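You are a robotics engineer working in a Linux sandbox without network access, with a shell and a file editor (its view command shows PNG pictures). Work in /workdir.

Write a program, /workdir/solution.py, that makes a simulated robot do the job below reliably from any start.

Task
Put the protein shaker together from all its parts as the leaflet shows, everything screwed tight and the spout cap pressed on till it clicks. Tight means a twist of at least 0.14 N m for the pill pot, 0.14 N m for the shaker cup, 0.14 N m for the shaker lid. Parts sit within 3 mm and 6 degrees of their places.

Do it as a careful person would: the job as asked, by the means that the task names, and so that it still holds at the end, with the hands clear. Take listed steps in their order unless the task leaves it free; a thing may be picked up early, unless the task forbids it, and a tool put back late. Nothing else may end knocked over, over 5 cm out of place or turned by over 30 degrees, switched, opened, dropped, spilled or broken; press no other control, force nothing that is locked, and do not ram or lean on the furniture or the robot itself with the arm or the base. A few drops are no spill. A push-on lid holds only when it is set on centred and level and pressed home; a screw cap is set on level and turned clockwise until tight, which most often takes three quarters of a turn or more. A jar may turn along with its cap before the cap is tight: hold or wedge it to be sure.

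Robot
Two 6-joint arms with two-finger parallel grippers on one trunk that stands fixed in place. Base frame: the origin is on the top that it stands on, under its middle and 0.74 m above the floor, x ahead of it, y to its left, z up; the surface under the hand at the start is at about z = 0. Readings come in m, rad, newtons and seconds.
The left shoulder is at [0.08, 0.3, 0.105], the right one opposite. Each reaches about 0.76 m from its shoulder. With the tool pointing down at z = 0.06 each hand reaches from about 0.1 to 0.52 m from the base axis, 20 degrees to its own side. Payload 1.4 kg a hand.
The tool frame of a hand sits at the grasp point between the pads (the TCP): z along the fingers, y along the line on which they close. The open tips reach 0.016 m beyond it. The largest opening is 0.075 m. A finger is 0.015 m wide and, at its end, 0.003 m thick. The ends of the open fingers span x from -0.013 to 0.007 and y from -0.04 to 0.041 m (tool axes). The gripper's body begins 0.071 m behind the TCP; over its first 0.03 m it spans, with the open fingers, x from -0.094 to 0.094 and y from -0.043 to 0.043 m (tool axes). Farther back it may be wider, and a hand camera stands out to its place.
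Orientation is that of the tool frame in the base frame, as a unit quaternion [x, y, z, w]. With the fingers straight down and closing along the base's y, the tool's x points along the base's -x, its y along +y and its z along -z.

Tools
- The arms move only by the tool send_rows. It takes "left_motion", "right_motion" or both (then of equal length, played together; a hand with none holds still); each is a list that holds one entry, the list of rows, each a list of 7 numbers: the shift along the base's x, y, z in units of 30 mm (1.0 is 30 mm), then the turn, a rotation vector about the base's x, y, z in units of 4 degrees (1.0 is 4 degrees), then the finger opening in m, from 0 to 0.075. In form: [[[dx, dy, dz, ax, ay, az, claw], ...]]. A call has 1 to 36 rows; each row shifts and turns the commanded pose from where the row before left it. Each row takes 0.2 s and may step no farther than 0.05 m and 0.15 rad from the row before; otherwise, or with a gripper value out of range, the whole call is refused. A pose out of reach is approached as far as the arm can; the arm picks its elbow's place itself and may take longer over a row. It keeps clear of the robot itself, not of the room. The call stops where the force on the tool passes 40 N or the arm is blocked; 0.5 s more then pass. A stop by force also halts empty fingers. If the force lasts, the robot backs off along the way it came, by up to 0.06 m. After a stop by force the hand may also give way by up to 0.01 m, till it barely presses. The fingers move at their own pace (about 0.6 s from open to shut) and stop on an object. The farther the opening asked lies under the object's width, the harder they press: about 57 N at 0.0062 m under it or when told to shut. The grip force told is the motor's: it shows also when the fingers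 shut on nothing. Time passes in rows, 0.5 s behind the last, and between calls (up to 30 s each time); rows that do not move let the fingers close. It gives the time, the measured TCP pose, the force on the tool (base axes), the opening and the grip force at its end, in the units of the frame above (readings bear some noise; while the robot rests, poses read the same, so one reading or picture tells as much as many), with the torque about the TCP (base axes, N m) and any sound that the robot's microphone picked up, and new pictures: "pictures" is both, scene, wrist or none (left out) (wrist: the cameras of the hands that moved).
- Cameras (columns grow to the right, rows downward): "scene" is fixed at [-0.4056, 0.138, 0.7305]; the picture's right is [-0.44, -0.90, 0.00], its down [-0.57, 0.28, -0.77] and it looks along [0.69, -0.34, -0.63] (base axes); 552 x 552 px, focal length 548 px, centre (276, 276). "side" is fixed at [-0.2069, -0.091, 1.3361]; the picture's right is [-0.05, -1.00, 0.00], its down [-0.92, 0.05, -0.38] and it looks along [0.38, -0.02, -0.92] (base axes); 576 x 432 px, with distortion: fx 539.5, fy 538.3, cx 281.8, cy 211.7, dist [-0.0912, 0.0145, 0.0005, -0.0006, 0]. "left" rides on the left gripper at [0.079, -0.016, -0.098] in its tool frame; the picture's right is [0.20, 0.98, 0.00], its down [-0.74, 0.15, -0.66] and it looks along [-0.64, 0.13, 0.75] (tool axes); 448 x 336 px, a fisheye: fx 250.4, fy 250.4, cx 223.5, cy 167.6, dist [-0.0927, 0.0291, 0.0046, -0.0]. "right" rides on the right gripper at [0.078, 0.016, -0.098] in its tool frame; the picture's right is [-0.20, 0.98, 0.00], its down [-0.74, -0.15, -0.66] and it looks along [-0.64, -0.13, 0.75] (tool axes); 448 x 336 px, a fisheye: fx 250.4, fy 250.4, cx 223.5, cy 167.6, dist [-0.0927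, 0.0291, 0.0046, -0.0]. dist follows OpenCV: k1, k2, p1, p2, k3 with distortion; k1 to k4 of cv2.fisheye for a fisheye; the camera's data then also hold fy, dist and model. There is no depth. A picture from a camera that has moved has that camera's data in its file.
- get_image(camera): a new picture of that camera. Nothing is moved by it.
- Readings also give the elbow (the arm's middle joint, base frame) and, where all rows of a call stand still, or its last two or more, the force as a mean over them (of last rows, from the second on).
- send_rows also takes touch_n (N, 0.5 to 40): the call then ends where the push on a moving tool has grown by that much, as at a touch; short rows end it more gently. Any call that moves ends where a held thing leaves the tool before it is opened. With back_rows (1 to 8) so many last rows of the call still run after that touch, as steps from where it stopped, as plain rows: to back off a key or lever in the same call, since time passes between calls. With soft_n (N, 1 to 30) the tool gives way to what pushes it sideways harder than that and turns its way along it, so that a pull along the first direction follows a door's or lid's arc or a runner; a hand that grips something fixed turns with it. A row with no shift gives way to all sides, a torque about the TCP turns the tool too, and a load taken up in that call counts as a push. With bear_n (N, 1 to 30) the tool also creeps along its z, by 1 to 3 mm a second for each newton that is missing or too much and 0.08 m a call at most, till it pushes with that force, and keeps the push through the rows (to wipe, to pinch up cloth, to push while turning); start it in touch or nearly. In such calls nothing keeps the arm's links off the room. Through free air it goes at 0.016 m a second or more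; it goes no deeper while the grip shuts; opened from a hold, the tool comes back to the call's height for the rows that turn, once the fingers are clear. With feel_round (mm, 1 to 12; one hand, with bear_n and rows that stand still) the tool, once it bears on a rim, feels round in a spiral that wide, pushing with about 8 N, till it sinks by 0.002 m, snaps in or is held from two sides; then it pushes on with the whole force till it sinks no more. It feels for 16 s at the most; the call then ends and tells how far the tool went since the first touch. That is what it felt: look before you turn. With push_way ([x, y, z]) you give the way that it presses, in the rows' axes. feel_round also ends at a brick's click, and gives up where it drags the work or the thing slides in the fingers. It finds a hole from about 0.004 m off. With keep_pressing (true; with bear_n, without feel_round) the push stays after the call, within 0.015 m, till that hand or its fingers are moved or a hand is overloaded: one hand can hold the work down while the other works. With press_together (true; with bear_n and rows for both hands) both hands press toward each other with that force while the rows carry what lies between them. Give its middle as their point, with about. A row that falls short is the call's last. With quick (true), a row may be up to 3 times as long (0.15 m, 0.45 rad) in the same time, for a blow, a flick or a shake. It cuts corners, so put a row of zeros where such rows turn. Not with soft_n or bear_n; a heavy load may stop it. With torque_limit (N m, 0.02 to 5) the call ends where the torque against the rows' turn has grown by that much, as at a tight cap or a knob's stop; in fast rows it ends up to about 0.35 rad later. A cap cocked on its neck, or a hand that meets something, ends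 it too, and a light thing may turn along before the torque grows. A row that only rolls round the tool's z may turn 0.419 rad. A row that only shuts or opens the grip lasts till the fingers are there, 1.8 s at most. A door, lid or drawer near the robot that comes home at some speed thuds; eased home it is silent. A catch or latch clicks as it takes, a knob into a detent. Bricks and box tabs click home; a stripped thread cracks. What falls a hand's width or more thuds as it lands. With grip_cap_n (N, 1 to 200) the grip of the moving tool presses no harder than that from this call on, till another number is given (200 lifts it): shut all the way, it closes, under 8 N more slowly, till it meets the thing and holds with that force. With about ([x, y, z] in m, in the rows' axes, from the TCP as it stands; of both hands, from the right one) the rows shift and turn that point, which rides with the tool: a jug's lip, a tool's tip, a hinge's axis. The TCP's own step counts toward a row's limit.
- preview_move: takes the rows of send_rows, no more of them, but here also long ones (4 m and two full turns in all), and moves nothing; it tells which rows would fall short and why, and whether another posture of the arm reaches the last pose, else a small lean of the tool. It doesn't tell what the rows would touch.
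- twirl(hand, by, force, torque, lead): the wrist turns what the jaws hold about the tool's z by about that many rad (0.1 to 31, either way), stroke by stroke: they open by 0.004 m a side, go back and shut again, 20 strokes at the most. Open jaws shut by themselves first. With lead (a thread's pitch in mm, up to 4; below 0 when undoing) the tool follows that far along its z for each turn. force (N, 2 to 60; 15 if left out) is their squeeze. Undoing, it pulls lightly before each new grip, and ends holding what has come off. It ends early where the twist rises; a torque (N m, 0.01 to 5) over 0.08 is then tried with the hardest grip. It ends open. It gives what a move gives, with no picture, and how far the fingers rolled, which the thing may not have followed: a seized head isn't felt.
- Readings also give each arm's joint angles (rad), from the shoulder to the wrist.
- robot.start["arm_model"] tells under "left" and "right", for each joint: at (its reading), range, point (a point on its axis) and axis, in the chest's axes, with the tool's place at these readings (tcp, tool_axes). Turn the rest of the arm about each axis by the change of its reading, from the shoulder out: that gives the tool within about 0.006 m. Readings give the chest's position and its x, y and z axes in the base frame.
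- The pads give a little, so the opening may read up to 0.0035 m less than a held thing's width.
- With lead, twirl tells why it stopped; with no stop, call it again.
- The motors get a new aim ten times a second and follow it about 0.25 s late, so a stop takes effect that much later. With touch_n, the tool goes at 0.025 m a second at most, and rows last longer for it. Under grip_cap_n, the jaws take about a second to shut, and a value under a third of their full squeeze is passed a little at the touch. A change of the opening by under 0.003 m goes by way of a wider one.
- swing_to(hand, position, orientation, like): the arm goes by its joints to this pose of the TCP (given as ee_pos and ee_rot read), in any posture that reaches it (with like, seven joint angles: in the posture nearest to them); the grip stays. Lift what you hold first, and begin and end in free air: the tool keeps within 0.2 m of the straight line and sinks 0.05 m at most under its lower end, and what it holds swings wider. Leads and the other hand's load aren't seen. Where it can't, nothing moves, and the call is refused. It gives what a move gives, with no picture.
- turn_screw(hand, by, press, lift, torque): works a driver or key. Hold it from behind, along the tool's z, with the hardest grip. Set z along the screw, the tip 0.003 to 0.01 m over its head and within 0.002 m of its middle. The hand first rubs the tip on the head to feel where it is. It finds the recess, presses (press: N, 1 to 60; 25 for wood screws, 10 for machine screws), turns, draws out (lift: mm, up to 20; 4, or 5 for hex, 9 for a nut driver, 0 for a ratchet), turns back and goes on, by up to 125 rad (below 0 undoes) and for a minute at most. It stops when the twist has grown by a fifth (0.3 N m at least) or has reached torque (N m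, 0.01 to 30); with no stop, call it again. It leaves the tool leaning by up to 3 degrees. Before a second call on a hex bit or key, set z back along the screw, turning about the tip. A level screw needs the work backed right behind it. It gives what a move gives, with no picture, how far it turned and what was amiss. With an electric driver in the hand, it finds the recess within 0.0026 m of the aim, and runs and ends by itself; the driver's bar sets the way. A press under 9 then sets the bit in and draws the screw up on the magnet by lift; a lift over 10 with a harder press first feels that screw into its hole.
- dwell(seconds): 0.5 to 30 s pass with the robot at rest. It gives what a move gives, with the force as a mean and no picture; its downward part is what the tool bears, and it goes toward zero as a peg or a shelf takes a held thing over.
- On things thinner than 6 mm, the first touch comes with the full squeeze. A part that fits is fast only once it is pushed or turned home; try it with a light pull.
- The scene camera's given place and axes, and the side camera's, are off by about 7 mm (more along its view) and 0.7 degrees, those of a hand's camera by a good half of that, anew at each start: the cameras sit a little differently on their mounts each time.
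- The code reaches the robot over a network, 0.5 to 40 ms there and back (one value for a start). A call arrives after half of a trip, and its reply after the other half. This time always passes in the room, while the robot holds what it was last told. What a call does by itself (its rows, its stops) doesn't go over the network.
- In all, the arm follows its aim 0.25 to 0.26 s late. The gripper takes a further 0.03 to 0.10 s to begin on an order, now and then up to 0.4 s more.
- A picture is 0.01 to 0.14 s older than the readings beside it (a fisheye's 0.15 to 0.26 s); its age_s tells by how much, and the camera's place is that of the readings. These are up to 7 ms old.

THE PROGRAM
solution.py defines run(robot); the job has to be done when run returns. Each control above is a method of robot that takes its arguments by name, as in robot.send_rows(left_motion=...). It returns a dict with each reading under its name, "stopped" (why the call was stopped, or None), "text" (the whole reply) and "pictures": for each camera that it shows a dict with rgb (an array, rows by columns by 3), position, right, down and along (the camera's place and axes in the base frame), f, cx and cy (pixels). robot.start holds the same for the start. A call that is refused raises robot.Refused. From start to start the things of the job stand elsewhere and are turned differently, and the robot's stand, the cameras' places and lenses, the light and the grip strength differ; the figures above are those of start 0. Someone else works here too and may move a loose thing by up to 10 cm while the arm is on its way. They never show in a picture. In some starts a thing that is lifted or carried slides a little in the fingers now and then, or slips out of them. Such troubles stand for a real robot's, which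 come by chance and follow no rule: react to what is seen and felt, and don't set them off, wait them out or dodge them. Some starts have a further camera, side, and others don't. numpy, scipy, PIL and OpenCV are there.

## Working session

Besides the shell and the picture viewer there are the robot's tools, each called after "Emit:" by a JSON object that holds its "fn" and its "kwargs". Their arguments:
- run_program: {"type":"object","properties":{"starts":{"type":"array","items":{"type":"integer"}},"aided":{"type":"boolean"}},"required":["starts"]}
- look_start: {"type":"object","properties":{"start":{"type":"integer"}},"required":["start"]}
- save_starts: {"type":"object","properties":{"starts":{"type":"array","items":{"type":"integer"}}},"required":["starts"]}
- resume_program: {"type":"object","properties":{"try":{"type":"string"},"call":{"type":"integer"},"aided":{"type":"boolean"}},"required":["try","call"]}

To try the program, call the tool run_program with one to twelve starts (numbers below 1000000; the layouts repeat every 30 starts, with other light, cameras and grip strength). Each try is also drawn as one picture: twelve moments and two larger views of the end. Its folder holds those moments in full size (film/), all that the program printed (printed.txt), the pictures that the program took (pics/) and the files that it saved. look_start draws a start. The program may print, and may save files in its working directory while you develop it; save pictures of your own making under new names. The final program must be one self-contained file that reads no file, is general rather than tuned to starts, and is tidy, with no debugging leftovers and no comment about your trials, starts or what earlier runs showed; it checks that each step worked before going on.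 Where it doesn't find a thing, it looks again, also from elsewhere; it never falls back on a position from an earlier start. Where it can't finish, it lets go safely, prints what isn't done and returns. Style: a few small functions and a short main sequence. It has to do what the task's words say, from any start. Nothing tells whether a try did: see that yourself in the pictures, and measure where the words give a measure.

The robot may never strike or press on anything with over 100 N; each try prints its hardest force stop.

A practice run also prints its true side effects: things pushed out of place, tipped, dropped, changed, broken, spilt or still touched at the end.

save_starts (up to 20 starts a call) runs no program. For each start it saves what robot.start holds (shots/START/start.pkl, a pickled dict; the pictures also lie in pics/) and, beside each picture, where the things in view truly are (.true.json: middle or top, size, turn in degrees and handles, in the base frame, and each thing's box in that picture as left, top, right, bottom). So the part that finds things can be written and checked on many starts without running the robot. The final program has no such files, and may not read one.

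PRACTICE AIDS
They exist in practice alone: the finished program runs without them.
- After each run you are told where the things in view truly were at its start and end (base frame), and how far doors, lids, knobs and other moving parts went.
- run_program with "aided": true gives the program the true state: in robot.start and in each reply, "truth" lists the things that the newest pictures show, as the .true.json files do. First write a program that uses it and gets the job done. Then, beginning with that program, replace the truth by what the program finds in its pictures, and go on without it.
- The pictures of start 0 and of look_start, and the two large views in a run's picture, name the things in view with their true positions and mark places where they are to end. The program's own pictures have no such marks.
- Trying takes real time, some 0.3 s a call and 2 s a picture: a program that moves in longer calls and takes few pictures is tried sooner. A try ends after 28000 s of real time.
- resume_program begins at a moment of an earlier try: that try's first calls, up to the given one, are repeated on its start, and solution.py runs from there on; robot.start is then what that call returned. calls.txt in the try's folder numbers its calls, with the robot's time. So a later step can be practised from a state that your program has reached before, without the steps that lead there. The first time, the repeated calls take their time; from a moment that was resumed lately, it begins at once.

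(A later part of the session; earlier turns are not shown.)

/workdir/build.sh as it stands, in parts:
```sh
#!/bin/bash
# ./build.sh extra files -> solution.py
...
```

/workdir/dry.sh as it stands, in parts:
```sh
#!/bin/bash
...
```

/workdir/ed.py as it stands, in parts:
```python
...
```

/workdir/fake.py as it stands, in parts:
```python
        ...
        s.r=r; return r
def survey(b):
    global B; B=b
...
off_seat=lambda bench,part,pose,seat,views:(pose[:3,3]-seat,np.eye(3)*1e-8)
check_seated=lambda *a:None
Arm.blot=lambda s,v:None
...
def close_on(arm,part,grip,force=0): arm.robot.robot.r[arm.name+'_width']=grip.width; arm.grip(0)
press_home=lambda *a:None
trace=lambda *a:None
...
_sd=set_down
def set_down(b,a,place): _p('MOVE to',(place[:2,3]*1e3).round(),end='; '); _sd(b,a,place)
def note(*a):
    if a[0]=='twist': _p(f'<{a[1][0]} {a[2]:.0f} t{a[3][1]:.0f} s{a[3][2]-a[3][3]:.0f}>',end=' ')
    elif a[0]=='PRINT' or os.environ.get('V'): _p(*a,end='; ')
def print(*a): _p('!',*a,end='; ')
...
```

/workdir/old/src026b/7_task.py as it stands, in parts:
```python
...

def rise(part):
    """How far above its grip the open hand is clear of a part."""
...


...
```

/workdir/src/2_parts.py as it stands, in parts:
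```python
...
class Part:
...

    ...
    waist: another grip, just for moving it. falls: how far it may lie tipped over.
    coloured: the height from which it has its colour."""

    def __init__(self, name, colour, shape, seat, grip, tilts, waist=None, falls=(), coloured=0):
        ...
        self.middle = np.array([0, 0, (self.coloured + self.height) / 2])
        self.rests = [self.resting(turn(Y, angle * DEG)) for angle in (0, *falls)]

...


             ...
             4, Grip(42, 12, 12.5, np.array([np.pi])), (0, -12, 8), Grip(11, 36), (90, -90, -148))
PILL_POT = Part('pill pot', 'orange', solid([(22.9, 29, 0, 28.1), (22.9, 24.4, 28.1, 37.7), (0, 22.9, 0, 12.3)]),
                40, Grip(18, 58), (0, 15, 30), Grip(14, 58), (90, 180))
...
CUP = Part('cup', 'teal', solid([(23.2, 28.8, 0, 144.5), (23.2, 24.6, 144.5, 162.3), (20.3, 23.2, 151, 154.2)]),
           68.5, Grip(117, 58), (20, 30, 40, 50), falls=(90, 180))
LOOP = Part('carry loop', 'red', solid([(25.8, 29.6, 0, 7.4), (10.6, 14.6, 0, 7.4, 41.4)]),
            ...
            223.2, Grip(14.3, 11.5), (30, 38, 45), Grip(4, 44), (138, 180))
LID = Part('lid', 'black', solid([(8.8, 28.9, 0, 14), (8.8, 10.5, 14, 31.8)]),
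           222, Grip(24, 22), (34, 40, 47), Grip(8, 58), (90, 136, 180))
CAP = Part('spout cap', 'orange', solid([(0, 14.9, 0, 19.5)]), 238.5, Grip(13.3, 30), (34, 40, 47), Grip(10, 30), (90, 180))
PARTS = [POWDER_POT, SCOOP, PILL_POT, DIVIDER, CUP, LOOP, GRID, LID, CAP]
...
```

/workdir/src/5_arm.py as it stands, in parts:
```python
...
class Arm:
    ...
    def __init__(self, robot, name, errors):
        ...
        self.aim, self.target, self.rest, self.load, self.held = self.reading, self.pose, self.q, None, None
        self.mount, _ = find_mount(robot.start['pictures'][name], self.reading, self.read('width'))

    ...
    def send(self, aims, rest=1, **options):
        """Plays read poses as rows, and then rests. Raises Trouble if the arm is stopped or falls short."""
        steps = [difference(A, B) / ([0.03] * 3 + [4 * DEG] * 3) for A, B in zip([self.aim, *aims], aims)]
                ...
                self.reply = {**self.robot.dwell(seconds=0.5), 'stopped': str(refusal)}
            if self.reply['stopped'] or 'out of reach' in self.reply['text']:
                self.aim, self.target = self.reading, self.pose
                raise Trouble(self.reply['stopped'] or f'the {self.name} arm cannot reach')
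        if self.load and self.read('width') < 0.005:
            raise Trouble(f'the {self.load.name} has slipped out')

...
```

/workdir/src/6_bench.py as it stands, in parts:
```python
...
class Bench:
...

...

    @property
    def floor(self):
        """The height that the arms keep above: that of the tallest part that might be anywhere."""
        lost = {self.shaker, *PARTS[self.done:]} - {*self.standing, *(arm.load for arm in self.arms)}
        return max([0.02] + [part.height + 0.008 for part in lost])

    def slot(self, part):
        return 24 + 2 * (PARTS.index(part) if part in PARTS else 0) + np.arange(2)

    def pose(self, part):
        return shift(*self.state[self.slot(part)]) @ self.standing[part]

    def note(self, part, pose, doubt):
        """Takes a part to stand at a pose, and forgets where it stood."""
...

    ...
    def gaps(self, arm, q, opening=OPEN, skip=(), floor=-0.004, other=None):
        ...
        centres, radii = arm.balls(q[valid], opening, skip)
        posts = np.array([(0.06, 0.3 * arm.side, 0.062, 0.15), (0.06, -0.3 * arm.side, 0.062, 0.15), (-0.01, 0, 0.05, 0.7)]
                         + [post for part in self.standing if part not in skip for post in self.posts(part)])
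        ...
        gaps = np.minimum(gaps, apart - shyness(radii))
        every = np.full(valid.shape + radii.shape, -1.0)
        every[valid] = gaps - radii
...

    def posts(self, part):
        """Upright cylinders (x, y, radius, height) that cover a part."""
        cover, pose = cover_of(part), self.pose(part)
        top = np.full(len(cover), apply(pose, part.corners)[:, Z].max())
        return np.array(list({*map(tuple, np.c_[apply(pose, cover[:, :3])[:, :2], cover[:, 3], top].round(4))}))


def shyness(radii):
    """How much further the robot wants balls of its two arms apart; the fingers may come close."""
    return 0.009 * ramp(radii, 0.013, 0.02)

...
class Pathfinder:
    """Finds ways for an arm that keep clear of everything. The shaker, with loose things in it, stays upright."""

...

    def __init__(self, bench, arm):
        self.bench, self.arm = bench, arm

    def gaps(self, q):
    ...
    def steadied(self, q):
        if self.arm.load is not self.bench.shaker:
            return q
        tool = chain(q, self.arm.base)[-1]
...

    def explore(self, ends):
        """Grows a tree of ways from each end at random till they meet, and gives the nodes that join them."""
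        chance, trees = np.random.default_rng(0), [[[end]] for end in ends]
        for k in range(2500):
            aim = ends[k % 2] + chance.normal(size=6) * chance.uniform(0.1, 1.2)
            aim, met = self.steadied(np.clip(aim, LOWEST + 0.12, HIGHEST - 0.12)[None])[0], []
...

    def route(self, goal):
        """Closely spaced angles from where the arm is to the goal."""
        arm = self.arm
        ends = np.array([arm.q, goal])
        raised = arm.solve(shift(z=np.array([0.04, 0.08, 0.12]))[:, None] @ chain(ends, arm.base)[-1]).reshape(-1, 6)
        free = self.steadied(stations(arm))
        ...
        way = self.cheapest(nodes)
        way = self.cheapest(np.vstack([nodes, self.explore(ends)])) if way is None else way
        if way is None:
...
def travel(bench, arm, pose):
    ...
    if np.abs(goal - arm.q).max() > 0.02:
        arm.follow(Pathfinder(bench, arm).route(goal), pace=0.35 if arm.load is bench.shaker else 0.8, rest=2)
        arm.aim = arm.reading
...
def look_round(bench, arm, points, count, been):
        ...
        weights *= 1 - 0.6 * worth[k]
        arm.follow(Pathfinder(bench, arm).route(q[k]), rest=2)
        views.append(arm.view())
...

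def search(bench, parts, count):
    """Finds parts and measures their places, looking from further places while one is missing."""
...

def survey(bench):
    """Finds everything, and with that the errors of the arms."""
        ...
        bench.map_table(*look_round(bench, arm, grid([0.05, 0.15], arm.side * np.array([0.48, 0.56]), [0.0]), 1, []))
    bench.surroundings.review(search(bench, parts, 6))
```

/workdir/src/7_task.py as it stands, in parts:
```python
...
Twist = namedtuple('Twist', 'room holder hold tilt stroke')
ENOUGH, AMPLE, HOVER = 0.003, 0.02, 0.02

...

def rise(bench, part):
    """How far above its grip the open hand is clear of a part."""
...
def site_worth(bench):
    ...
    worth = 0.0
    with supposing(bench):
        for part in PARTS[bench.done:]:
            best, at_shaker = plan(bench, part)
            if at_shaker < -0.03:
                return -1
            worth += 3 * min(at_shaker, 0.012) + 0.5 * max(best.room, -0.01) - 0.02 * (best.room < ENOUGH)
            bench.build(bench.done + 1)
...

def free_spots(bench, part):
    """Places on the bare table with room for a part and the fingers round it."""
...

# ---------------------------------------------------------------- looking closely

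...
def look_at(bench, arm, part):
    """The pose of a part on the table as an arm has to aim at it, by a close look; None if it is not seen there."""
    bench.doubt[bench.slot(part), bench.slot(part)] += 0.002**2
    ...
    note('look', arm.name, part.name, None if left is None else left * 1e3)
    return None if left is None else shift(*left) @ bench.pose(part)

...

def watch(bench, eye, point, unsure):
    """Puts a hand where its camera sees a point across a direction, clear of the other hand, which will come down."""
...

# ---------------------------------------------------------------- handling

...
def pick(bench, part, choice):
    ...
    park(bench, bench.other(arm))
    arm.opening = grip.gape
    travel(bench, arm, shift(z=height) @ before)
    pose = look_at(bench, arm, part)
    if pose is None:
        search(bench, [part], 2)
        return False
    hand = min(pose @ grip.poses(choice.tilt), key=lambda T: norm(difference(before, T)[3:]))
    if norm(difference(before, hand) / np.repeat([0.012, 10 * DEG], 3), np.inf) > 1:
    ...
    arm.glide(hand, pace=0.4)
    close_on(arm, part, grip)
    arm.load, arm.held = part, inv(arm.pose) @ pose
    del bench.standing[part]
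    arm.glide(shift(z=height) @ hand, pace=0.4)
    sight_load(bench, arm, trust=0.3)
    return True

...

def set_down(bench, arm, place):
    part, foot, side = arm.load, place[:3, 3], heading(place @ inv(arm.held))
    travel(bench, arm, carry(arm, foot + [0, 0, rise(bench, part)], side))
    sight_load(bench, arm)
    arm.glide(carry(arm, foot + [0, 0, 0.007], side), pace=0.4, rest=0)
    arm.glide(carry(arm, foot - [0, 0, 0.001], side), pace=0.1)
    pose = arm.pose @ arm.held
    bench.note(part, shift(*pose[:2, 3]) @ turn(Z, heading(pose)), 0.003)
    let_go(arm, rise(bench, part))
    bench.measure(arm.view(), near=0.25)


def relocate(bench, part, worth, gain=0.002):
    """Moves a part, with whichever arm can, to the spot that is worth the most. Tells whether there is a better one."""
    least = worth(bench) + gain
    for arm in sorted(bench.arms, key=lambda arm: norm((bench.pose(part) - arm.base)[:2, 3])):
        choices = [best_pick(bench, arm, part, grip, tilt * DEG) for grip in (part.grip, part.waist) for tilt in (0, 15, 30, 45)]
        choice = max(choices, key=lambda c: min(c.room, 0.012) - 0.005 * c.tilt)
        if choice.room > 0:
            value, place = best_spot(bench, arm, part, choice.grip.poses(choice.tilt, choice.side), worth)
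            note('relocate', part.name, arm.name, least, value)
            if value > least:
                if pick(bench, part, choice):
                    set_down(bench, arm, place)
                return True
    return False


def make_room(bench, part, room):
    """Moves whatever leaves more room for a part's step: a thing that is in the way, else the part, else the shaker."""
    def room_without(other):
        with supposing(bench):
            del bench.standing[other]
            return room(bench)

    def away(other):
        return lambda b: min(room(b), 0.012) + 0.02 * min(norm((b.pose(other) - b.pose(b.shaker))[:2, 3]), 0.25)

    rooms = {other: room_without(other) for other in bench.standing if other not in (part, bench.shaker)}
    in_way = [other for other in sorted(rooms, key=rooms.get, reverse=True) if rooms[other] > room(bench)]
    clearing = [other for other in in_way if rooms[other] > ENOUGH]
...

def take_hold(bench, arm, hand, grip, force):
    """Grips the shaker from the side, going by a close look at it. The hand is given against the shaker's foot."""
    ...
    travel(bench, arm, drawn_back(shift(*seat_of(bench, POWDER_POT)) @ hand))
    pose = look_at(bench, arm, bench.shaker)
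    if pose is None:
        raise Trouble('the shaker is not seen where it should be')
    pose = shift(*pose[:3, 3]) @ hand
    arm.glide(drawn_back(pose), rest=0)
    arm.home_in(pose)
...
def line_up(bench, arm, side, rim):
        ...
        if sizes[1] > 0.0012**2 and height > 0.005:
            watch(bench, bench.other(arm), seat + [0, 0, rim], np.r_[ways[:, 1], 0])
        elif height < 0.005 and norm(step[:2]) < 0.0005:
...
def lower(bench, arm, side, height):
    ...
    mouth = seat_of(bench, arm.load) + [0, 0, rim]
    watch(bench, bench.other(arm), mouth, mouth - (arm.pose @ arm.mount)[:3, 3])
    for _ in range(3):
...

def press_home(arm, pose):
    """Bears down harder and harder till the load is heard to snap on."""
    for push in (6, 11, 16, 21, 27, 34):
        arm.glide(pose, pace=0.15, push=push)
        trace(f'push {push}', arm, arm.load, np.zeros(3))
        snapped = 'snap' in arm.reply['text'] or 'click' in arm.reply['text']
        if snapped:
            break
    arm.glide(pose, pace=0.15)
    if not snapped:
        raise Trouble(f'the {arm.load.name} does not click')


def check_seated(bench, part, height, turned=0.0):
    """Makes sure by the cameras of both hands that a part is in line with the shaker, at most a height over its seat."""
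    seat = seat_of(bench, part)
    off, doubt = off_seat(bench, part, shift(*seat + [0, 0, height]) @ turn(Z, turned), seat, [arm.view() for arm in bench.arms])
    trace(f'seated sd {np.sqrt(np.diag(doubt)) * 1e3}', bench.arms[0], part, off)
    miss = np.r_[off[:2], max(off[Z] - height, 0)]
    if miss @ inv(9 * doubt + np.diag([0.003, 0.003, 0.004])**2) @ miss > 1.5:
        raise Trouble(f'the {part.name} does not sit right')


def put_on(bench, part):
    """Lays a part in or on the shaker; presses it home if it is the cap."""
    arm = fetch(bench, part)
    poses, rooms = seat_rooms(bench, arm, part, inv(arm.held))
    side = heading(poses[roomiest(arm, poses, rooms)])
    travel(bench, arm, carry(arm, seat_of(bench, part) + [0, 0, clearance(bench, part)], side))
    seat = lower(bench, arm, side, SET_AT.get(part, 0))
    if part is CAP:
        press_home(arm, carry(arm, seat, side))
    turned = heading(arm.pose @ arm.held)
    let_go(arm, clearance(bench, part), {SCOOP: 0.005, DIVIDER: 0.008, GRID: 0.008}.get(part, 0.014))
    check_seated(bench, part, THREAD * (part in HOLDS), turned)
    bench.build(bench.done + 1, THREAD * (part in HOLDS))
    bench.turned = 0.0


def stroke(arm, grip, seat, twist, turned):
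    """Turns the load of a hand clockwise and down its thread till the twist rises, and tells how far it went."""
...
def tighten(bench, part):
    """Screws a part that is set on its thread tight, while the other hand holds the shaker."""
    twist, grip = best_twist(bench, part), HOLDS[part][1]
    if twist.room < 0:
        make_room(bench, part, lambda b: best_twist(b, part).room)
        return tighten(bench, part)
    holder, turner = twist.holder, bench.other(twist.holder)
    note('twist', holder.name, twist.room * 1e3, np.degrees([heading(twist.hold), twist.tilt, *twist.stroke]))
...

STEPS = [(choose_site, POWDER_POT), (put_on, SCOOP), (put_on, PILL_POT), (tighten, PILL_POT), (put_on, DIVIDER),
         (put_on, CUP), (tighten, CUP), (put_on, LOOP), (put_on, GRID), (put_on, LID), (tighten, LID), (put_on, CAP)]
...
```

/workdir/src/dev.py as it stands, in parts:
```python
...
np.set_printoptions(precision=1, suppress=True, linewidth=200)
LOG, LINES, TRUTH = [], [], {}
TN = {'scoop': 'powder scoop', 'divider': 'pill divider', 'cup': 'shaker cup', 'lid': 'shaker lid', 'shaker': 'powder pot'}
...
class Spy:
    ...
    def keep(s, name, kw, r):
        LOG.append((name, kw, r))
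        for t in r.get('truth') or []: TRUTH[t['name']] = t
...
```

```bash
cd /workdir && cat > t2.py <<'E'
from ed import sub
def between(f,a,b,new):
    s=open('src/'+f).read(); i=s.index(a); j=s.index(b,i) if b else len(s); open('src/'+f,'w').write(s[:i]+new+s[j:])
# ---- arm
sub('5_arm.py',"        self.mount, _ = find_mount(","        self.shunned, self.snapped = [], False\n        self.mount, _ = find_mount(")
sub('5_arm.py','''            if self.reply['stopped'] or 'out of reach' in self.reply['text']:
                self.aim, self.target = self.reading, self.pose
                raise Trouble(self.reply['stopped'] or f'the {self.name} arm cannot reach')
''','''            text, stop = self.reply['text'], self.reply['stopped'] or ''
            self.snapped |= 'snap' in text or 'click' in text
            if stop or 'out of reach' in text:
                self.aim, self.target = self.reading, self.pose
                self.shunned += [self.q] * ('torque' not in stop and 'held thing' not in stop)
                raise Trouble(stop or f'the {self.name} arm cannot reach')
''')
sub('5_arm.py','''Raises Trouble if the arm is stopped or falls short."""''','''Raises Trouble if the arm is stopped or falls short, and shuns that place."""''')
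# ---- bench
sub('6_bench.py',"(-0.01, 0, 0.05, 0.7)]","(-0.01, 0, 0.07, 0.7)]")
sub('6_bench.py','''        every = np.full(''','''        for place in arm.shunned:
            gaps = np.minimum(gaps, radii + 0.1 * norm((q[valid] - place) * LEVERS, axis=1)[:, None] - 0.015)
        every = np.full(''')
sub('6_bench.py','''    def note(self, part, pose, doubt):''','''    def perched(self, part):
        """Whether a part lies on or in the shaker."""
        return part is not self.shaker and norm((self.pose(part) - self.pose(self.shaker))[:2, 3]) < 0.025

    def note(self, part, pose, doubt):''')
sub('6_bench.py','''The shaker, with loose things in it, stays upright."""''','''A load that is upright at both ends stays so."""''')
sub('6_bench.py','''    def __init__(self, bench, arm):
        self.bench, self.arm = bench, arm
''','''    def __init__(self, bench, arm, goal):
        self.bench, self.arm, self.ends = bench, arm, np.array([arm.q, goal])
        self.level = arm.load and (chain(self.ends, arm.base)[-1] @ arm.held)[:, Z, Z].min() > 0.98
''')
sub('6_bench.py',"        if self.arm.load is not self.bench.shaker:\n            return q","        if not self.level:\n            return q")
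sub('6_bench.py',"def explore(self, ends):","def explore(self):")
sub('6_bench.py',"chance, trees = np.random.default_rng(0), [[[end]] for end in ends]","chance, trees = np.random.default_rng(0), [[[end]] for end in self.ends]")
sub('6_bench.py',"aim = ends[k % 2] + chance","aim = self.ends[k % 2] + chance")
sub('6_bench.py','''    def route(self, goal):
        """Closely spaced angles from where the arm is to the goal."""
        arm = self.arm
        ends = np.array([arm.q, goal])
''','''    def route(self):
        """Closely spaced angles from where the arm is to the goal."""
        arm, ends = self.arm, self.ends
''')
sub('6_bench.py',"self.explore(ends)","self.explore()")
sub('6_bench.py',"Pathfinder(bench, arm).route(goal)","Pathfinder(bench, arm, goal).route()")
sub('6_bench.py',"Pathfinder(bench, arm).route(q[k])","Pathfinder(bench, arm, q[k]).route()")
between('6_bench.py','def search(','def survey(bench)','''def search(bench, parts, count, fallen=False):
    """Finds parts and measures their places, looking from further places while one is missing. Gives the pictures."""
    middle = grid(np.arange(0.15, 0.5, 0.15), [-0.15, 0.15], [0.0])
    anywhere = np.array([p for p in MAP[::20, ::20].reshape(-1, 3) if bench.surroundings.in_front(p)])
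    been, views = {arm: [] for arm in bench.arms}, []
    for attempt in range(3):
        for arm in bench.arms:
            park(bench, arm)
        views += [View(bench.robot.get_image(camera=name)['pictures'][name]) for name in bench.fixed]
        identify(bench, parts, views, fallen)
        points = [bench.pose(part)[:3, 3] for part in parts if part in bench.standing]
        points = np.vstack(points + [anywhere if attempt or len(points) < len(parts) else middle[:len(points) - 1]])
        close = [view for arm in bench.arms for view in look_round(bench, arm, points, count + attempt, been[arm])]
        views += close
        identify(bench, parts, views, fallen)
        seen = set().union(*(bench.measure(view) for view in close))
        for view in close:
            view.arm.place(view)
            bench.map_table(view)
        parts = [part for part in parts if part not in seen]
        if not parts:
            break
    return views


''')
sub('6_bench.py','''    bench.surroundings.review(search(bench, parts, 6))''','''    bench.surroundings.review(search(bench, parts, 6))''')
E
python3 t2.py; sed -n '/^def search/,$p' src/6_bench.py | tail -12
```

```text
        if not parts:
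            break
    return views


def survey(bench):
    """Finds everything, and with that the errors of the arms."""
    parts = [bench.shaker] + PARTS[1:]
    identify(bench, parts, bench.views)
    for arm in bench.arms:
        bench.map_table(*look_round(bench, arm, grid([0.05, 0.15], arm.side * np.array([0.48, 0.56]), [0.0]), 1, []))
    bench.surroundings.review(search(bench, parts, 6))
```

```bash
cd /workdir && grep -n "shunned\|snapped\|def perched\|self.level\|fallen" src/[1-7]_*.py | cut -c1-150 && ./build.sh src/dev.py && echo built
```

```text
src/5_arm.py:18:        self.shunned, self.snapped = [], False
src/5_arm.py:83:            self.snapped |= 'snap' in text or 'click' in text
src/5_arm.py:86:                self.shunned += [self.q] * ('torque' not in stop and 'held thing' not in stop)
src/6_bench.py:34:    def perched(self, part):
src/6_bench.py:128:        for place in arm.shunned:
src/6_bench.py:168:        self.level = arm.load and (chain(self.ends, arm.base)[-1] @ arm.held)[:, Z, Z].min() > 0.98
src/6_bench.py:175:        if not self.level:
src/6_bench.py:282:def identify(bench, parts, views, fallen=False):
src/6_bench.py:286:              for claim in claims_of(bench, part, views, bench.hiding(parts), part.rests if fallen else part.rests[:1])]
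src/6_bench.py:314:def search(bench, parts, count, fallen=False):
src/6_bench.py:323:        identify(bench, parts, views, fallen)
src/6_bench.py:328:        identify(bench, parts, views, fallen)
src/7_task.py:402:        snapped = 'snap' in arm.reply['text'] or 'click' in arm.reply['text']
src/7_task.py:403:        if snapped:
src/7_task.py:406:    if not snapped:
built
```

```bash
cd /workdir && cat > t2.py <<'E'
from ed import sub
def between(f,a,b,new):
    s=open('src/'+f).read(); i=s.index(a); j=s.index(b,i) if b else len(s); open('src/'+f,'w').write(s[:i]+new+s[j:])
sub('6_bench.py','''        if not parts:
            break
    return views
''','''        if not parts:
            break
    if not set(parts) <= set(bench.standing):
        raise Trouble('cannot find the ' + ' or the '.join(part.name for part in parts))
    return views
''')
between('6_bench.py','    @property\n    def floor','    def slot','''    @property
    def lost(self):
        """The parts whose places are not known."""
        known = [*self.standing, *(arm.load for arm in self.arms)]
        return [part for part in (self.shaker, *PARTS[self.done:]) if part not in known]

    @property
    def floor(self):
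        """The height that the arms keep above: that of the tallest part that might be anywhere."""
        return max([0.02] + [part.height + 0.008 for part in self.lost])

''')
between('6_bench.py','    def posts(self','\n\ndef shyness','''    def posts(self, part):
        """Upright cylinders (x, y, radius, height) that cover a part; the shaker's also cover the next part if it is lost."""
        cover, pose = cover_of(part), self.pose(part)
        top = apply(pose, part.corners)[:, Z].max()
        if part is self.shaker:
            top += sum(other.height for other in PARTS[self.done:][:1] if other in self.lost)
        return np.unique(np.c_[apply(pose, cover[:, :3])[:, :2], cover[:, 3], np.full(len(cover), top)].round(4), axis=0)
''')
sub('6_bench.py','def survey(bench):','def survey(bench, _):')
# parts
sub('2_parts.py',"solid([(22.9, 29, 0, 28.1), (22.9, 24.4, 28.1, 37.7), (0, 22.9, 0, 12.3)])","solid([(25.2, 29, 0, 9.5), (0, 29, 9.5, 12.3), (22.9, 29, 12.3, 28.1), (22.9, 24.4, 28.1, 37.7)])")
sub('2_parts.py',"solid([(8.8, 28.9, 0, 14), (8.8, 10.5, 14, 31.8)])","solid([(25.2, 28.9, 0, 10), (8.8, 28.9, 10, 14), (8.8, 10.5, 14, 31.8)])")
sub('2_parts.py',"solid([(0, 14.9, 0, 19.5)])","solid([(11.3, 14.9, 0, 16.5), (0, 14.9, 16.5, 19.5)])")
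sub('2_parts.py',"(20, 30, 40, 50), falls=(90, 180))","(20, 30, 40, 50), falls=(90,))")
sub('2_parts.py',"        self.rests = [","        self.leans = np.array([0, 0.5, 1]) * max(np.arctan2(2 * self.radius, self.height) - 15 * DEG, 0)\n        self.rests = [")
sub('2_parts.py','''    coloured: the height from which it has its colour."""''','''    coloured: the height from which it has its colour. From its leans it falls back on its foot."""''')
T='7_task.py'
sub(T,"ENOUGH, AMPLE, HOVER = 0.003, 0.02, 0.02","SQUEEZE, ENOUGH, AMPLE = -0.008, 0.003, 0.02\nHOVER = 0.02")
sub(T,'''def rise(bench, part):''','''def rise(part):''')
sub(T,'rise(bench, part)','rise(part)',0)
sub(T,'''    rooms = room_from_above(bench, arm, poses, grip, [part], rise(part))''','''    rooms = room_from_above(bench, arm, poses, grip, [part] + [bench.shaker] * bench.perched(part), rise(part))''')
between(T,'def free_spots(','# ---------------------------------------------------------------- looking closely','''def free_spots(bench, part, rest):
    """Places on the bare table with room for a part and the fingers round it."""
    spots = grid(np.arange(0.12, 0.5, 0.035), np.arange(-0.42, 0.43, 0.035), [0.0])
    posts = np.vstack([bench.posts(other) for other in bench.standing if other is not part] + [[0, 0, 0.05, 0]])
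    clear = np.minimum(bench.surroundings.distance(spots + [0, 0, 0.02]), (cdist(spots[:, :2], posts[:, :2]) - posts[:, 2]).min(1))
    return spots[clear > norm(apply(rest, part.corners)[:, :2], axis=1).max() + 0.025]


def best_spot(bench, arm, part, hand, worth, lean=0.0):
    """The worth of the best place for a part that an arm holds, its hand given in the part's frame, and the part's pose there.

    A lean is about the line on which the fingers close, and such that they point down more."""
    rest = part.resting(min(turn(Y, np.array([-lean, lean])) @ turn(Z, -heading(hand)), key=lambda T: (T @ hand)[Z, Z]))
    places = shift(*free_spots(bench, part, rest).T)[:, None] @ turn(Z, ROUND) @ rest
    options, turns = [(-1, None)], np.array([0] if part.round and lean < 90 * DEG else [0, -6, 6, 12])
    for poses, rooms in zip(places, room_from_above(bench, arm, places @ hand, part.waist, [part], rise(part))):
        for k in (roomiest(arm, poses @ hand, rooms) + turns) % len(ROUND):
            if rooms[k] > ENOUGH:
                with supposing(bench):
                    bench.note(part, poses[k], 0.01)
                    options.append((worth(bench) + 0.1 * min(rooms[k] - AMPLE, 0), poses[k]))
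    return max(options, key=lambda option: option[0])


def landing(bench, arm, part, hand, lean):
    """Where to set a part down with a lean: handy to the shaker, or if it is laid down, to be gripped from its top."""
    def worth(b):
        if lean < 90 * DEG:
            return -0.02 * abs(norm((b.pose(part) - b.pose(b.shaker))[:2, 3]) - 0.16)
        return min(max(best_pick(b, arm, part, part.waist, tilt * DEG).room for tilt in (-55, 48)), AMPLE)

    return best_spot(bench, arm, part, hand, worth, lean)[1]


''')
between(T,'def watch(','# ---------------------------------------------------------------- handling','''def watch(bench, eye, part, point, unsure, tilts=(15, 30, 42, 55)):
    """Puts a hand where its camera sees a point of a part across a direction, and tells whether it could.

    It keeps clear of the other hand, also of where that will be when it has lowered its load."""
    arm = bench.other(eye)
    side, tilt, far = grid(ROUND, np.array(tilts) * DEG, [0.19, 0.23, 0.28, 0.35, 0.45]).T
    cameras = turn(Z, side) @ turn(Y, np.pi - tilt) @ frame(np.zeros(3), eye.mount[:3, :3]) @ shift(z=-far)
    q, rays = eye.solve(shift(*point) @ cameras @ inv(eye.mount)), cameras[:, :3, Z]
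    lowest = arm.solve(shift(z=-clearance(bench, arm.load or bench.shaker) * bool(arm.load)) @ arm.pose)
    room = np.min([bench.room(eye, q, other=other) for other in (arm.q, np.where(np.isnan(lowest), arm.q, lowest))], 0)
    centres, radii = arm.balls(arm.q, arm.read('width'), [arm.load])
    centres = centres - point - [0, 0, HOVER - 0.003]
    along = np.clip(rays @ centres.T, -far[:, None], 0)
    clear = (norm(centres - along[..., None] * rays[:, None], axis=-1) - radii).min(1)
    for shape, pose in bench.hiding([part]):
        clear[shape.hides(apply(inv(pose), point - far[:, None] * rays), apply(inv(pose), point), -0.015)] = -1
    worth = norm(np.cross(rays, unsure / norm(unsure)), axis=1) / far * ramp(clear, -0.015, 0.015) + 0.1
    worth *= ramp(room, 0.008, 0.025) * np.exp(-0.2 * norm(np.nan_to_num(q - eye.q) * LEVERS, axis=1))
    eye.opening = OPEN
    for k in np.argsort(-worth)[:np.count_nonzero(worth)][:12:4]:
        note('watch', np.degrees([side[k], tilt[k]]), far[k], 'worth %.1f room %.3f clear %.3f' % (worth[k], room[k], clear[k]))
        with suppress(NoWay):
            travel(bench, eye, chain(q[k], eye.base)[-1])
            return True
    return False


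def inspect(bench, part, point):
    """Pictures of a point of a part from close by and from three sides."""
    views = []
    for eye in sorted(bench.arms, key=lambda arm: norm(point - arm.base[:3, 3])):
        rays = [point - eye.base[:3, 3]]
        while len(views) < 3 and watch(bench, eye, part, point, np.sum(rays, 0), (-25, -10, 5, 20)):
            views.append(eye.view())
            rays = [point - view.eye for view in views]
        park(bench, eye)
    if not views:
        raise Trouble(f'the {part.name} cannot be looked at closely')
    return views


def recognise(bench, part):
    """Looks closely at a part that may have fallen, and notes it as resting in the way that explains the pictures best."""
    def evidence(pose):
        return sum(max(explained(view, part.shape, fit(view, part.shape, pose, 0.008, others, 0.03).pose, others), 0)
                   for view in views)

    middle, others = apply(bench.pose(part), part.middle), bench.hiding([part])
    views = inspect(bench, part, middle)
    poses = [likeness(view, part, shift(*middle[:2]) @ rest, 0.025, others)[1] for view in views for rest in part.rests]
    note_rests(part, poses, evidence)
    bench.note(part, max(poses, key=evidence), 0.01)
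    if not any([part in bench.measure(view) for view in views]):
        del bench.standing[part]
        raise Trouble(f'the {part.name} is not where it seemed to be')


def sits_right(bench, part, pose, views):
    """Whether pictures show a part, which is at about a pose, level and in line on its seat or thread; and its pose."""
    seat = seat_of(bench, part)
    off, doubt = off_seat(bench, part, pose, seat, views)
    trace(f'seated sd {np.sqrt(np.diag(doubt)) * 1e3}', bench.arms[0], part, off)
    miss = np.r_[off[:2], max(off[Z] - THREAD * (part in HOLDS), 0)]
    right = miss @ inv(9 * doubt + np.diag([0.003, 0.003, 0.004])**2) @ miss < 1.5 and pose[Z, Z] > np.cos(10 * DEG)
    return right, frame(seat + off, pose[:3, :3])


def look_on_shaker(bench, part):
    """Tells whether a lost part is on the shaker. Unless it is home there, it is noted so as to be picked up again."""
    rim = bench.shaker.height - part.seat
    views = inspect(bench, bench.shaker, seat_of(bench, part) + [0, 0, rim])
    for view in views:
        bench.measure(view)
    found, others = [], bench.hiding([])
    for view in views:
        for z in (0, rim):
            seen = fit_part(view, part, shift(*seat_of(bench, part) + [0, 0, z]), 0.012, others, 0.12)
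            found.append((seen.score * contrast(view, part, seen.pose, others), seen.pose))
    like, pose = max(found, key=lambda f: f[0])
    note('on shaker', np.array([100 * f[0] for f in found]), (pose[:3, 3] - seat_of(bench, part)) * 1e3, 'lean %.0f' % np.degrees(np.arccos(min(pose[Z, Z], 1))))
    if like < 0.08:
        return False
    right, pose = sits_right(bench, part, pose, views)
    if not right or part is CAP and not any(arm.snapped for arm in bench.arms):
        bench.note(part, pose, 0.004)
    return True


''')
sub(T,'''    arm.opening = grip.gape
    travel(bench, arm, shift(z=height) @ before)
    pose = look_at(bench, arm, part)
    if pose is None:
        search(bench, [part], 2)
        return False
''','''    arm.opening = grip.gape - 0.011 * (bench.perched(part) and grip.width < 0.02)
    travel(bench, arm, shift(z=height) @ before)
    pose = look_at(bench, arm, part)
''')
sub(T,'''    """The pose of a part on the table as an arm has to aim at it, by a close look; None if it is not seen there."""''','''    """The pose of a part as an arm has to aim at it, by a close look. If it is not seen there, it counts as lost."""''')
sub(T,'''    return None if left is None else shift(*left) @ bench.pose(part)''','''    if left is None:
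        del bench.standing[part]
        raise Trouble(f'the {part.name} is not where it was')
    return shift(*left) @ bench.pose(part)''')
sub(T,'''    pose = look_at(bench, arm, bench.shaker)
    if pose is None:
        raise Trouble('the shaker is not seen where it should be')
    pose = shift(*pose[:3, 3]) @ hand
''','''    pose = shift(*look_at(bench, arm, bench.shaker)[:3, 3]) @ hand
''')
sub(T,'''    close_on(arm, part, grip)
    arm.load, arm.held = part, inv(arm.pose) @ pose
    del bench.standing[part]
''','''    del bench.standing[part]
    close_on(arm, part, grip)
    arm.load, arm.held = part, inv(arm.pose) @ pose
''')
between(T,'def set_down(','def take_hold(','''def set_down(bench, arm, place):
    """Sets the load down in a pose on the table."""
    part = arm.load
    travel(bench, arm, shift(z=rise(part)) @ place @ inv(arm.held))
    sight_load(bench, arm)
    arm.glide(shift(z=0.007) @ place @ inv(arm.held), pace=0.4, rest=0)
    arm.glide(shift(z=-0.001) @ place @ inv(arm.held), pace=0.1)
    pose = arm.pose @ arm.held
    bench.note(part, shift(*pose[:2, 3]) @ turn(Z, heading(pose)) if pose[Z, Z] > 0.5 else place, 0.003)
    let_go(arm, rise(part))


def relocate(bench, part, worth, gain, least_room=0.0):
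    """Moves a part, with whichever arm can, to the spot that is worth the most. Tells whether there is a better one."""
    least = worth(bench) + gain
    choices = [max((best_pick(bench, arm, part, grip, tilt * DEG) for grip in (part.grip, part.waist) for tilt in (0, 15, 30, 45)),
                   key=lambda c: min(c.room, 0.012) - 0.005 * c.tilt) for arm in bench.arms]
    for choice in sorted(choices, key=lambda c: (-min(c.room, ENOUGH), norm((bench.pose(part) - c.arm.base)[:2, 3]))):
        if choice.room > least_room:
            value, place = best_spot(bench, choice.arm, part, choice.grip.poses(choice.tilt, choice.side), worth)
            note('relocate', part.name, choice.arm.name, least, value)
            if value > least:
                if pick(bench, part, choice):
                    set_down(bench, choice.arm, place)
                    bench.measure(choice.arm.view(), near=0.25)
                return True
    return False


def make_room(bench, part, room):
    """Moves what leaves more room for a part's step: a thing in the way, else the part, else the shaker. Tells if it could."""
    def room_without(other):
        with supposing(bench):
            del bench.standing[other]
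            return room(bench)

    def away(other):
        return lambda b: min(room(b), 0.012) + 0.02 * min(norm((b.pose(other) - b.pose(b.shaker))[:2, 3]), 0.25)

    now, loose = room(bench), part in bench.standing
    rooms = {other: room_without(other) for other in bench.standing if other not in (part, bench.shaker)}
    in_way = [other for other in sorted(rooms, key=rooms.get, reverse=True) if rooms[other] > now]
    clearing = [other for other in in_way if rooms[other] > ENOUGH]
    for other in clearing + [part] * loose + in_way[len(clearing):]:
        if relocate(bench, other, away(other), 0.006 if other is part else 0.002, np.clip(now + 0.002, SQUEEZE, 0)):
            return True
    return (loose and now < -ENOUGH and not bench.perched(part)
            and relocate(bench, bench.shaker, lambda b: site_worth(b) if room(b) > 0 else -1, 0.002))


def with_room(bench, part, planner, enough):
    """A planner's choice for a part's step, after things have been moved if it has not enough room."""
    for _ in range(5):
        choice = planner(bench)
        if choice.room >= enough or not make_room(bench, part, lambda b: planner(b).room):
            break
    if choice.room < SQUEEZE:
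        bench.standing.pop(part, None)
        raise Trouble(f'there is no room to work on the {part.name}')
    return choice


def fetch(bench, part):
    """Picks a part up with an arm that can bring it to the shaker, and gives the arm."""
    for _ in range(4):
        choice = with_room(bench, part, lambda b: plan(b, part)[0], ENOUGH)
        if pick(bench, part, choice):
            return choice.arm
    raise Trouble(f'the {part.name} cannot be fetched')


def turn_up(bench, part):
    """Grips a fallen part from as near its top as can be, and sets it down as upright as can be."""
    tilts = np.arange(30, 181, 6)[:, None] * [DEG, -DEG]
    choices = [best_pick(bench, arm, part, part.waist, tilt) for tilt in tilts.ravel() for arm in bench.arms]
    least = min(max(choice.room for choice in choices), 2 * ENOUGH) - 1e-6
    choices = [choice for choice in choices if choice.room > max(least, SQUEEZE)][:5]
    for lean in (*part.leans, 90 * DEG):
        for choice in choices:
            place = landing(bench, choice.arm, part, part.waist.poses(choice.tilt, choice.side), lean)
            if place is not None:
                note('turn up', part.name, choice.arm.name, 'tilt %.0f lean %.0f room %.0f' % (choice.tilt / DEG, lean / DEG, choice.room * 1e3))
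                if pick(bench, part, choice):
                    set_down(bench, choice.arm, place)
                return
    raise Trouble(f'the fallen {part.name} cannot be gripped')


def find_again(bench, parts):
    """Finds parts on the table, and stands those up that have fallen over."""
    search(bench, parts, 2, fallen=True)
    for part in parts:
        for _ in range(6):
            recognise(bench, part)
            if bench.pose(part)[Z, Z] > 0.9:
                break
            turn_up(bench, part)
        else:
            del bench.standing[part]
            raise Trouble(f'the {part.name} cannot be stood up')


''')
sub(T,"watch(bench, bench.other(arm), seat + [0, 0, rim]","watch(bench, bench.other(arm), bench.shaker, seat + [0, 0, rim]")
sub(T,"watch(bench, bench.other(arm), mouth,","watch(bench, bench.other(arm), bench.shaker, mouth,")
between(T,'def press_home(','def stroke(','''def press_home(arm, pose):
    """Bears down harder and harder till the load is heard to snap on."""
    for push in (6, 11, 16, 21, 27, 34):
        arm.glide(pose, pace=0.15, push=push)
        trace(f'push {push}', arm, arm.load, np.zeros(3))
        if arm.snapped:
            break
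    arm.glide(pose, pace=0.15)


def bring(bench, part):
    """Fetches a part and lays it in or on the shaker; presses it home if it is the cap. Makes sure that it sits right."""
    arm = fetch(bench, part)
    poses, rooms = seat_rooms(bench, arm, part, inv(arm.held))
    side = heading(poses[roomiest(arm, poses, rooms)])
    travel(bench, arm, carry(arm, seat_of(bench, part) + [0, 0, clearance(bench, part)], side))
    arm.snapped = False
    seat = lower(bench, arm, side, SET_AT.get(part, 0))
    if part is CAP:
        press_home(arm, carry(arm, seat, side))
    pose = shift(*seat_of(bench, part) + [0, 0, THREAD * (part in HOLDS)]) @ turn(Z, heading(arm.pose @ arm.held))
    let_go(arm, clearance(bench, part), {SCOOP: 0.005, DIVIDER: 0.008, GRID: 0.008}.get(part, 0.014))
    if part is CAP and not arm.snapped:
        raise Trouble('the cap does not click')
    if not sits_right(bench, part, pose, [eye.view() for eye in bench.arms])[0]:
        raise Trouble(f'the {part.name} does not seem to sit right')


def put_on(bench, part):
    """Adds a part to the shaker. One that is not noted as standing anywhere has been found on its seat already."""
    if part in bench.standing:
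        bring(bench, part)
    bench.build(bench.done + 1, THREAD * (part in HOLDS))
    bench.turned = 0.0


''')
sub(T,'''    twist, grip = best_twist(bench, part), HOLDS[part][1]
    if twist.room < 0:
        make_room(bench, part, lambda b: best_twist(b, part).room)
        return tighten(bench, part)
''','''    twist, grip = with_room(bench, part, lambda b: best_twist(b, part), 0), HOLDS[part][1]
''')
sub(T,'''        with supposing(bench):
            bench.build(bench.done - 1)
            check_seated(bench, part, 0)
''','''        with supposing(bench):
            bench.build(bench.done - 1)
            right, pose = sits_right(bench, part, shift(*seat_of(bench, part)), [eye.view() for eye in bench.arms])
        if not right or pose[Z, 3] > part.seat + 0.003:
            raise Trouble(f'the {part.name} jams before it is down')
''')
between(T,'STEPS = [',None,'''STEPS = [(survey, None), (choose_site, None), (put_on, SCOOP), (put_on, PILL_POT), (tighten, PILL_POT), (put_on, DIVIDER),
         (put_on, CUP), (tighten, CUP), (put_on, LOOP), (put_on, GRID), (put_on, LID), (tighten, LID), (put_on, CAP)]


def free_hand(bench, arm):
    """Puts down what a hand still carries, or draws it back from what it is at."""
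    if arm.load:
        try:
            arm.grip(0)
        except Trouble:
            arm.load = None
    if arm.load:
        with suppress(Trouble):
            arm.glide(shift(z=HOVER) @ arm.pose, pace=0.3)
        for lean in (*arm.load.leans, 90 * DEG):
            place = landing(bench, arm, arm.load, inv(arm.held), lean)
            if place is not None:
                return set_down(bench, arm, place)
        raise Trouble(f'there is no place to put the {arm.load.name} down')
    if arm.opening == 0 or bench.room(arm, arm.q[None], arm.read('width'))[0] < 0.005:
        with suppress(Trouble):
            back_off(arm)


def recover(bench):
    """Frees the hands, and finds the shaker again and whatever is lost or has fallen over."""
    for arm in sorted(bench.arms, key=lambda arm: -arm.pose[Z, 3]):
        free_hand(bench, arm)
    find_again(bench, [bench.shaker])
    lost = bench.lost + [part for part in bench.standing if bench.pose(part)[Z, Z] < 0.9 and not bench.perched(part)]
    if lost and lost[0] is PARTS[bench.done] and look_on_shaker(bench, lost[0]):
        del lost[0]
    if lost:
        find_again(bench, lost)


def carry_out(bench, step, part):
    """Does a step, with some fresh attempts if it goes wrong. Tells whether it is done."""
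    for attempt in range(6):
        try:
            if attempt:
                recover(bench)
            step(bench, part)
            return True
        except Trouble as trouble:
            print(f'Trouble: {trouble}.')
    return False


def run(robot):
    bench, steps = Bench(robot), list(STEPS)
    while steps and carry_out(bench, *steps[0]):
        del steps[0]
    for arm in bench.arms:
        with suppress(Trouble):
            free_hand(bench, arm)
            park(bench, arm)
    left = [f"{step.__name__.replace('_', ' ')} the {part.name}" for step, part in steps if part]
    print('Not done: ' + ', '.join(left) + '.' if left else 'The shaker is put together.')
''')
open('src/dev.py','a').write('''_carry_out = carry_out
def carry_out(bench, step, part):
    note('==', step.__name__, part.name if part else '', 't', int(LOG[-1][2].get('time', 0)))
    return _carry_out(bench, step, part)
def note_rests(part, poses, evidence):
    n = len(part.rests); e = np.reshape([evidence(T) for T in poses], (-1, n)); t = TRUTH.get(TN.get(part.name, part.name), {})
    note('rests', part.name, np.degrees(np.arccos(np.clip([T[Z, Z] for T in part.rests], -1, 1))).round(), e.max(0), 'true tilt', t.get('tilt'))
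''')
sub('dev.py',"        for t in r.get('truth') or []:","        if r.get('time', 0) > LIMIT: raise RuntimeError('practice time limit')\n        for t in r.get('truth') or []:")
sub('dev.py',"LOG, LINES, TRUTH = [], [], {}","LOG, LINES, TRUTH, LIMIT = [], [], {}, 2300")
s=open('fake.py').read()
s=s.replace("def survey(b):","def survey(b,_):").replace("check_seated=lambda *a:None","STEPS[0]=(survey,None)").replace("press_home=lambda *a:None","press_home=lambda arm,*a:setattr(arm,'snapped',True)").replace("elif a[0]=='PRINT' or","elif a[0]=='==' and not os.environ.get('V'): pass\n    elif a[0]=='PRINT' or")
open('fake.py','w').write(s)
E
python3 t2.py && ./build.sh src/dev.py && time ./dry.sh 12 39 47 50
```

```text
start 12: # 3 rry_out
TypeError: can't multiply sequence by non-int of type 'numpy.bool'
calls 3 cpu 2
start 47: 
start 39: 
real	0m2.587s
user	0m2.608s
sys	0m0.377s
```

```bash
cd /workdir && python3 - <<'E'
from ed import sub
sub('6_bench.py',"return part is not self.shaker and norm((self.pose(part) - self.pose(self.shaker))[:2, 3]) < 0.025","return part is not self.shaker and bool(norm((self.pose(part) - self.pose(self.shaker))[:2, 3]) < 0.025)")
E
./build.sh src/dev.py && time ./dry.sh 12 9 17 20
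```

```text
start 12: shake l0 33; MOVE to [ 190. -105.]; shake r0 35; MOVE to [ 365. -175.]; scoop r0 20; pill  r15 12; <r 12 t70 s40> divid r0 19; ! Trouble: there is no room to work on the cup.; # 90 
RuntimeError: gave up
calls 90 cpu 59
start 17: shake l0 28; MOVE to [295. 245.]; scoop l0 20; pill  l0 11; <l 11 t62 s40> divid l0 20; cup l30 18; <l 18 t60 s60> carry l38 18; mixin l38 19; lid l40 16; <l 16 t60 s50> spout l40 20; ! The shaker is put together.; calls 192 cpu 41
start 9: shake l0 19; MOVE to [ 225. -105.]; shake r0 44; MOVE to [ 295. -105.]; scoop l45 12; MOVE to [120.  70.]; scoop r0 20; pill  l30 11; <l 11 t62 s40> divid r0 20; cup l50 18; <l 18 t60 s80> carry r38 19; mixin r38 19; lid r40 17; <l 17 t60 s70> spout r40 20; ! The shaker is put together.; calls 218 cpu 65
start 20: shake r0 20; MOVE to [295.  -0.]; scoop r8 19; pill  r0 7; <r 7 t62 s40> divid l15 19; cup r30 17; <r 17 t45 s80> carry r38 19; mixin l38 19; lid r40 14; <l 14 t60 s80> spout r40 20; ! The shaker is put together.; calls 192 cpu 30
real	1m41.028s
user	3m13.689s
sys	0m1.222s
```

```bash
cd /workdir && cat > t.py <<'E'
import sys; sys.argv=['x']
exec(open('fake.py').read())
exec(open('whylib.py').read())
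def recover(b):
    global print; print=_p
    b.note(CUP,true_pose(CUP),0.003); show(b)
    print('twist',best_twist(b,CUP).room)
    for arm in b.arms:
        for tilt in (0,15,30,45,60,75,90,-20,-40):
            c=best_pick(b,arm,CUP,CUP.grip,tilt*DEG); T=b.pose(CUP)@CUP.grip.poses(tilt*DEG,c.side); print(arm.name,tilt,'%.3f'%c.room,blame(b,arm,arm.solve(T),OPEN,[CUP],other=b.other(arm).rest))
    raise SystemExit
os.environ['V']='1'
run(Fake(12))
E
OMP_NUM_THREADS=1 python3 t.py 2>&1 | cut -c1-700 | tail -32
```

```text
== survey  t 0; == choose_site  t 0; relocate shaker left -0.985 0.2726329690257849; shake l0 33; look left shaker [0. 0. 0.]; MOVE to [ 190. -105.]; relocate shaker right 0.28763816147483207 0.32774172467270235; shake r0 35; look right shaker [0. 0. 0.]; MOVE to [ 365. -175.]; relocate shaker right 0.34274426000601665 0.32774172467270235; relocate shaker left 0.34274426000601665 0.32774172467270235; == put_on scoop t 0; scoop r0 20; look right scoop [0. 0. 0.]; watch [-30.  42.] 0.28 worth 2.6 room 0.025 clear 0.042; == put_on pill pot t 0; pill  r15 12; look right pill pot [0. 0. 0.]; watch [-90.  42.] 0.28 worth 2.6 room 0.026 clear 0.013; == tighten pill pot t 0; <r 12 t70 s40> look righ
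left 20 seat -1.000 pick -1.000 unreachable
left 30 seat -1.000 pick -1.000 unreachable
left 40 seat -1.000 pick -1.000 unreachable
left 50 seat 0.039 pick -1.000 ball 0 at [143.3 267.5 145.4] r42 gap 2 surr 2 slack 0.15
right 20 seat 0.012 pick -1.000 unreachable
right 30 seat 0.047 pick -1.000 unreachable
right 40 seat 0.080 pick -1.000 unreachable
right 50 seat 0.092 pick -1.000 unreachable
twist 0.017787743196003285
left 0 -1.000 unreachable
left 15 -1.000 unreachable
left 30 -1.000 unreachable
left 45 -1.000 unreachable
left 60 0.009 ball 0 at [130.5 267.  160.8] r42 gap 10 surr 10 slack 0.72
left 75 0.018 ball 0 at [130.4 253.6 153.2] r42 gap 19 surr 19 slack 0.61
left 90 0.011 ball 21 at [538.6  58.7  25. ] r18 gap 11 surr 148 slack 0.72
left -20 -1.000 unreachable
left -40 -1.000 unreachable
right 0 -1.000 unreachable
right 15 -1.000 unreachable
right 30 -1.000 unreachable
right 45 -1.000 unreachable
right 60 -1.000 unreachable
right 75 0.047 ball 21 at [524.8  21.9  61.3] r18 gap 47 surr 198 slack 0.76
right 90 0.011 ball 21 at [542.8  29.5  25. ] r18 gap 11 surr 174 slack 0.87
right -20 -1.000 unreachable
right -40 -1.000 unreachable
```

View /workdir/v/b.png

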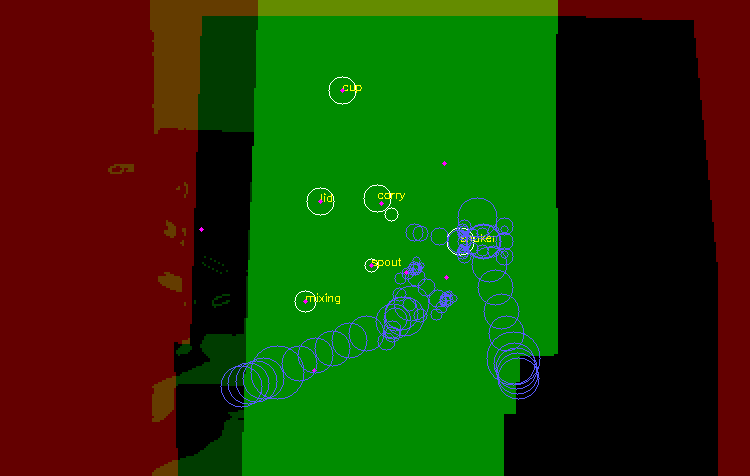

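```bash
cd /workdir && python3 - <<'E'
from ed import sub
sub('2_parts.py',"(20, 30, 40, 50), falls=(90,))","(20, 30, 40, 50, 63, 76), falls=(90,))")
sub('7_task.py',"for tilt in (0, 15, 30, 45)),","for tilt in (0, 15, 30, 45, 55, 75)),")
E
./build.sh src/dev.py
(./dry.sh $(seq 0 29) > /tmp/dry_all.txt 2>&1 &) ; sleep 1; echo started
```

```text
started
```

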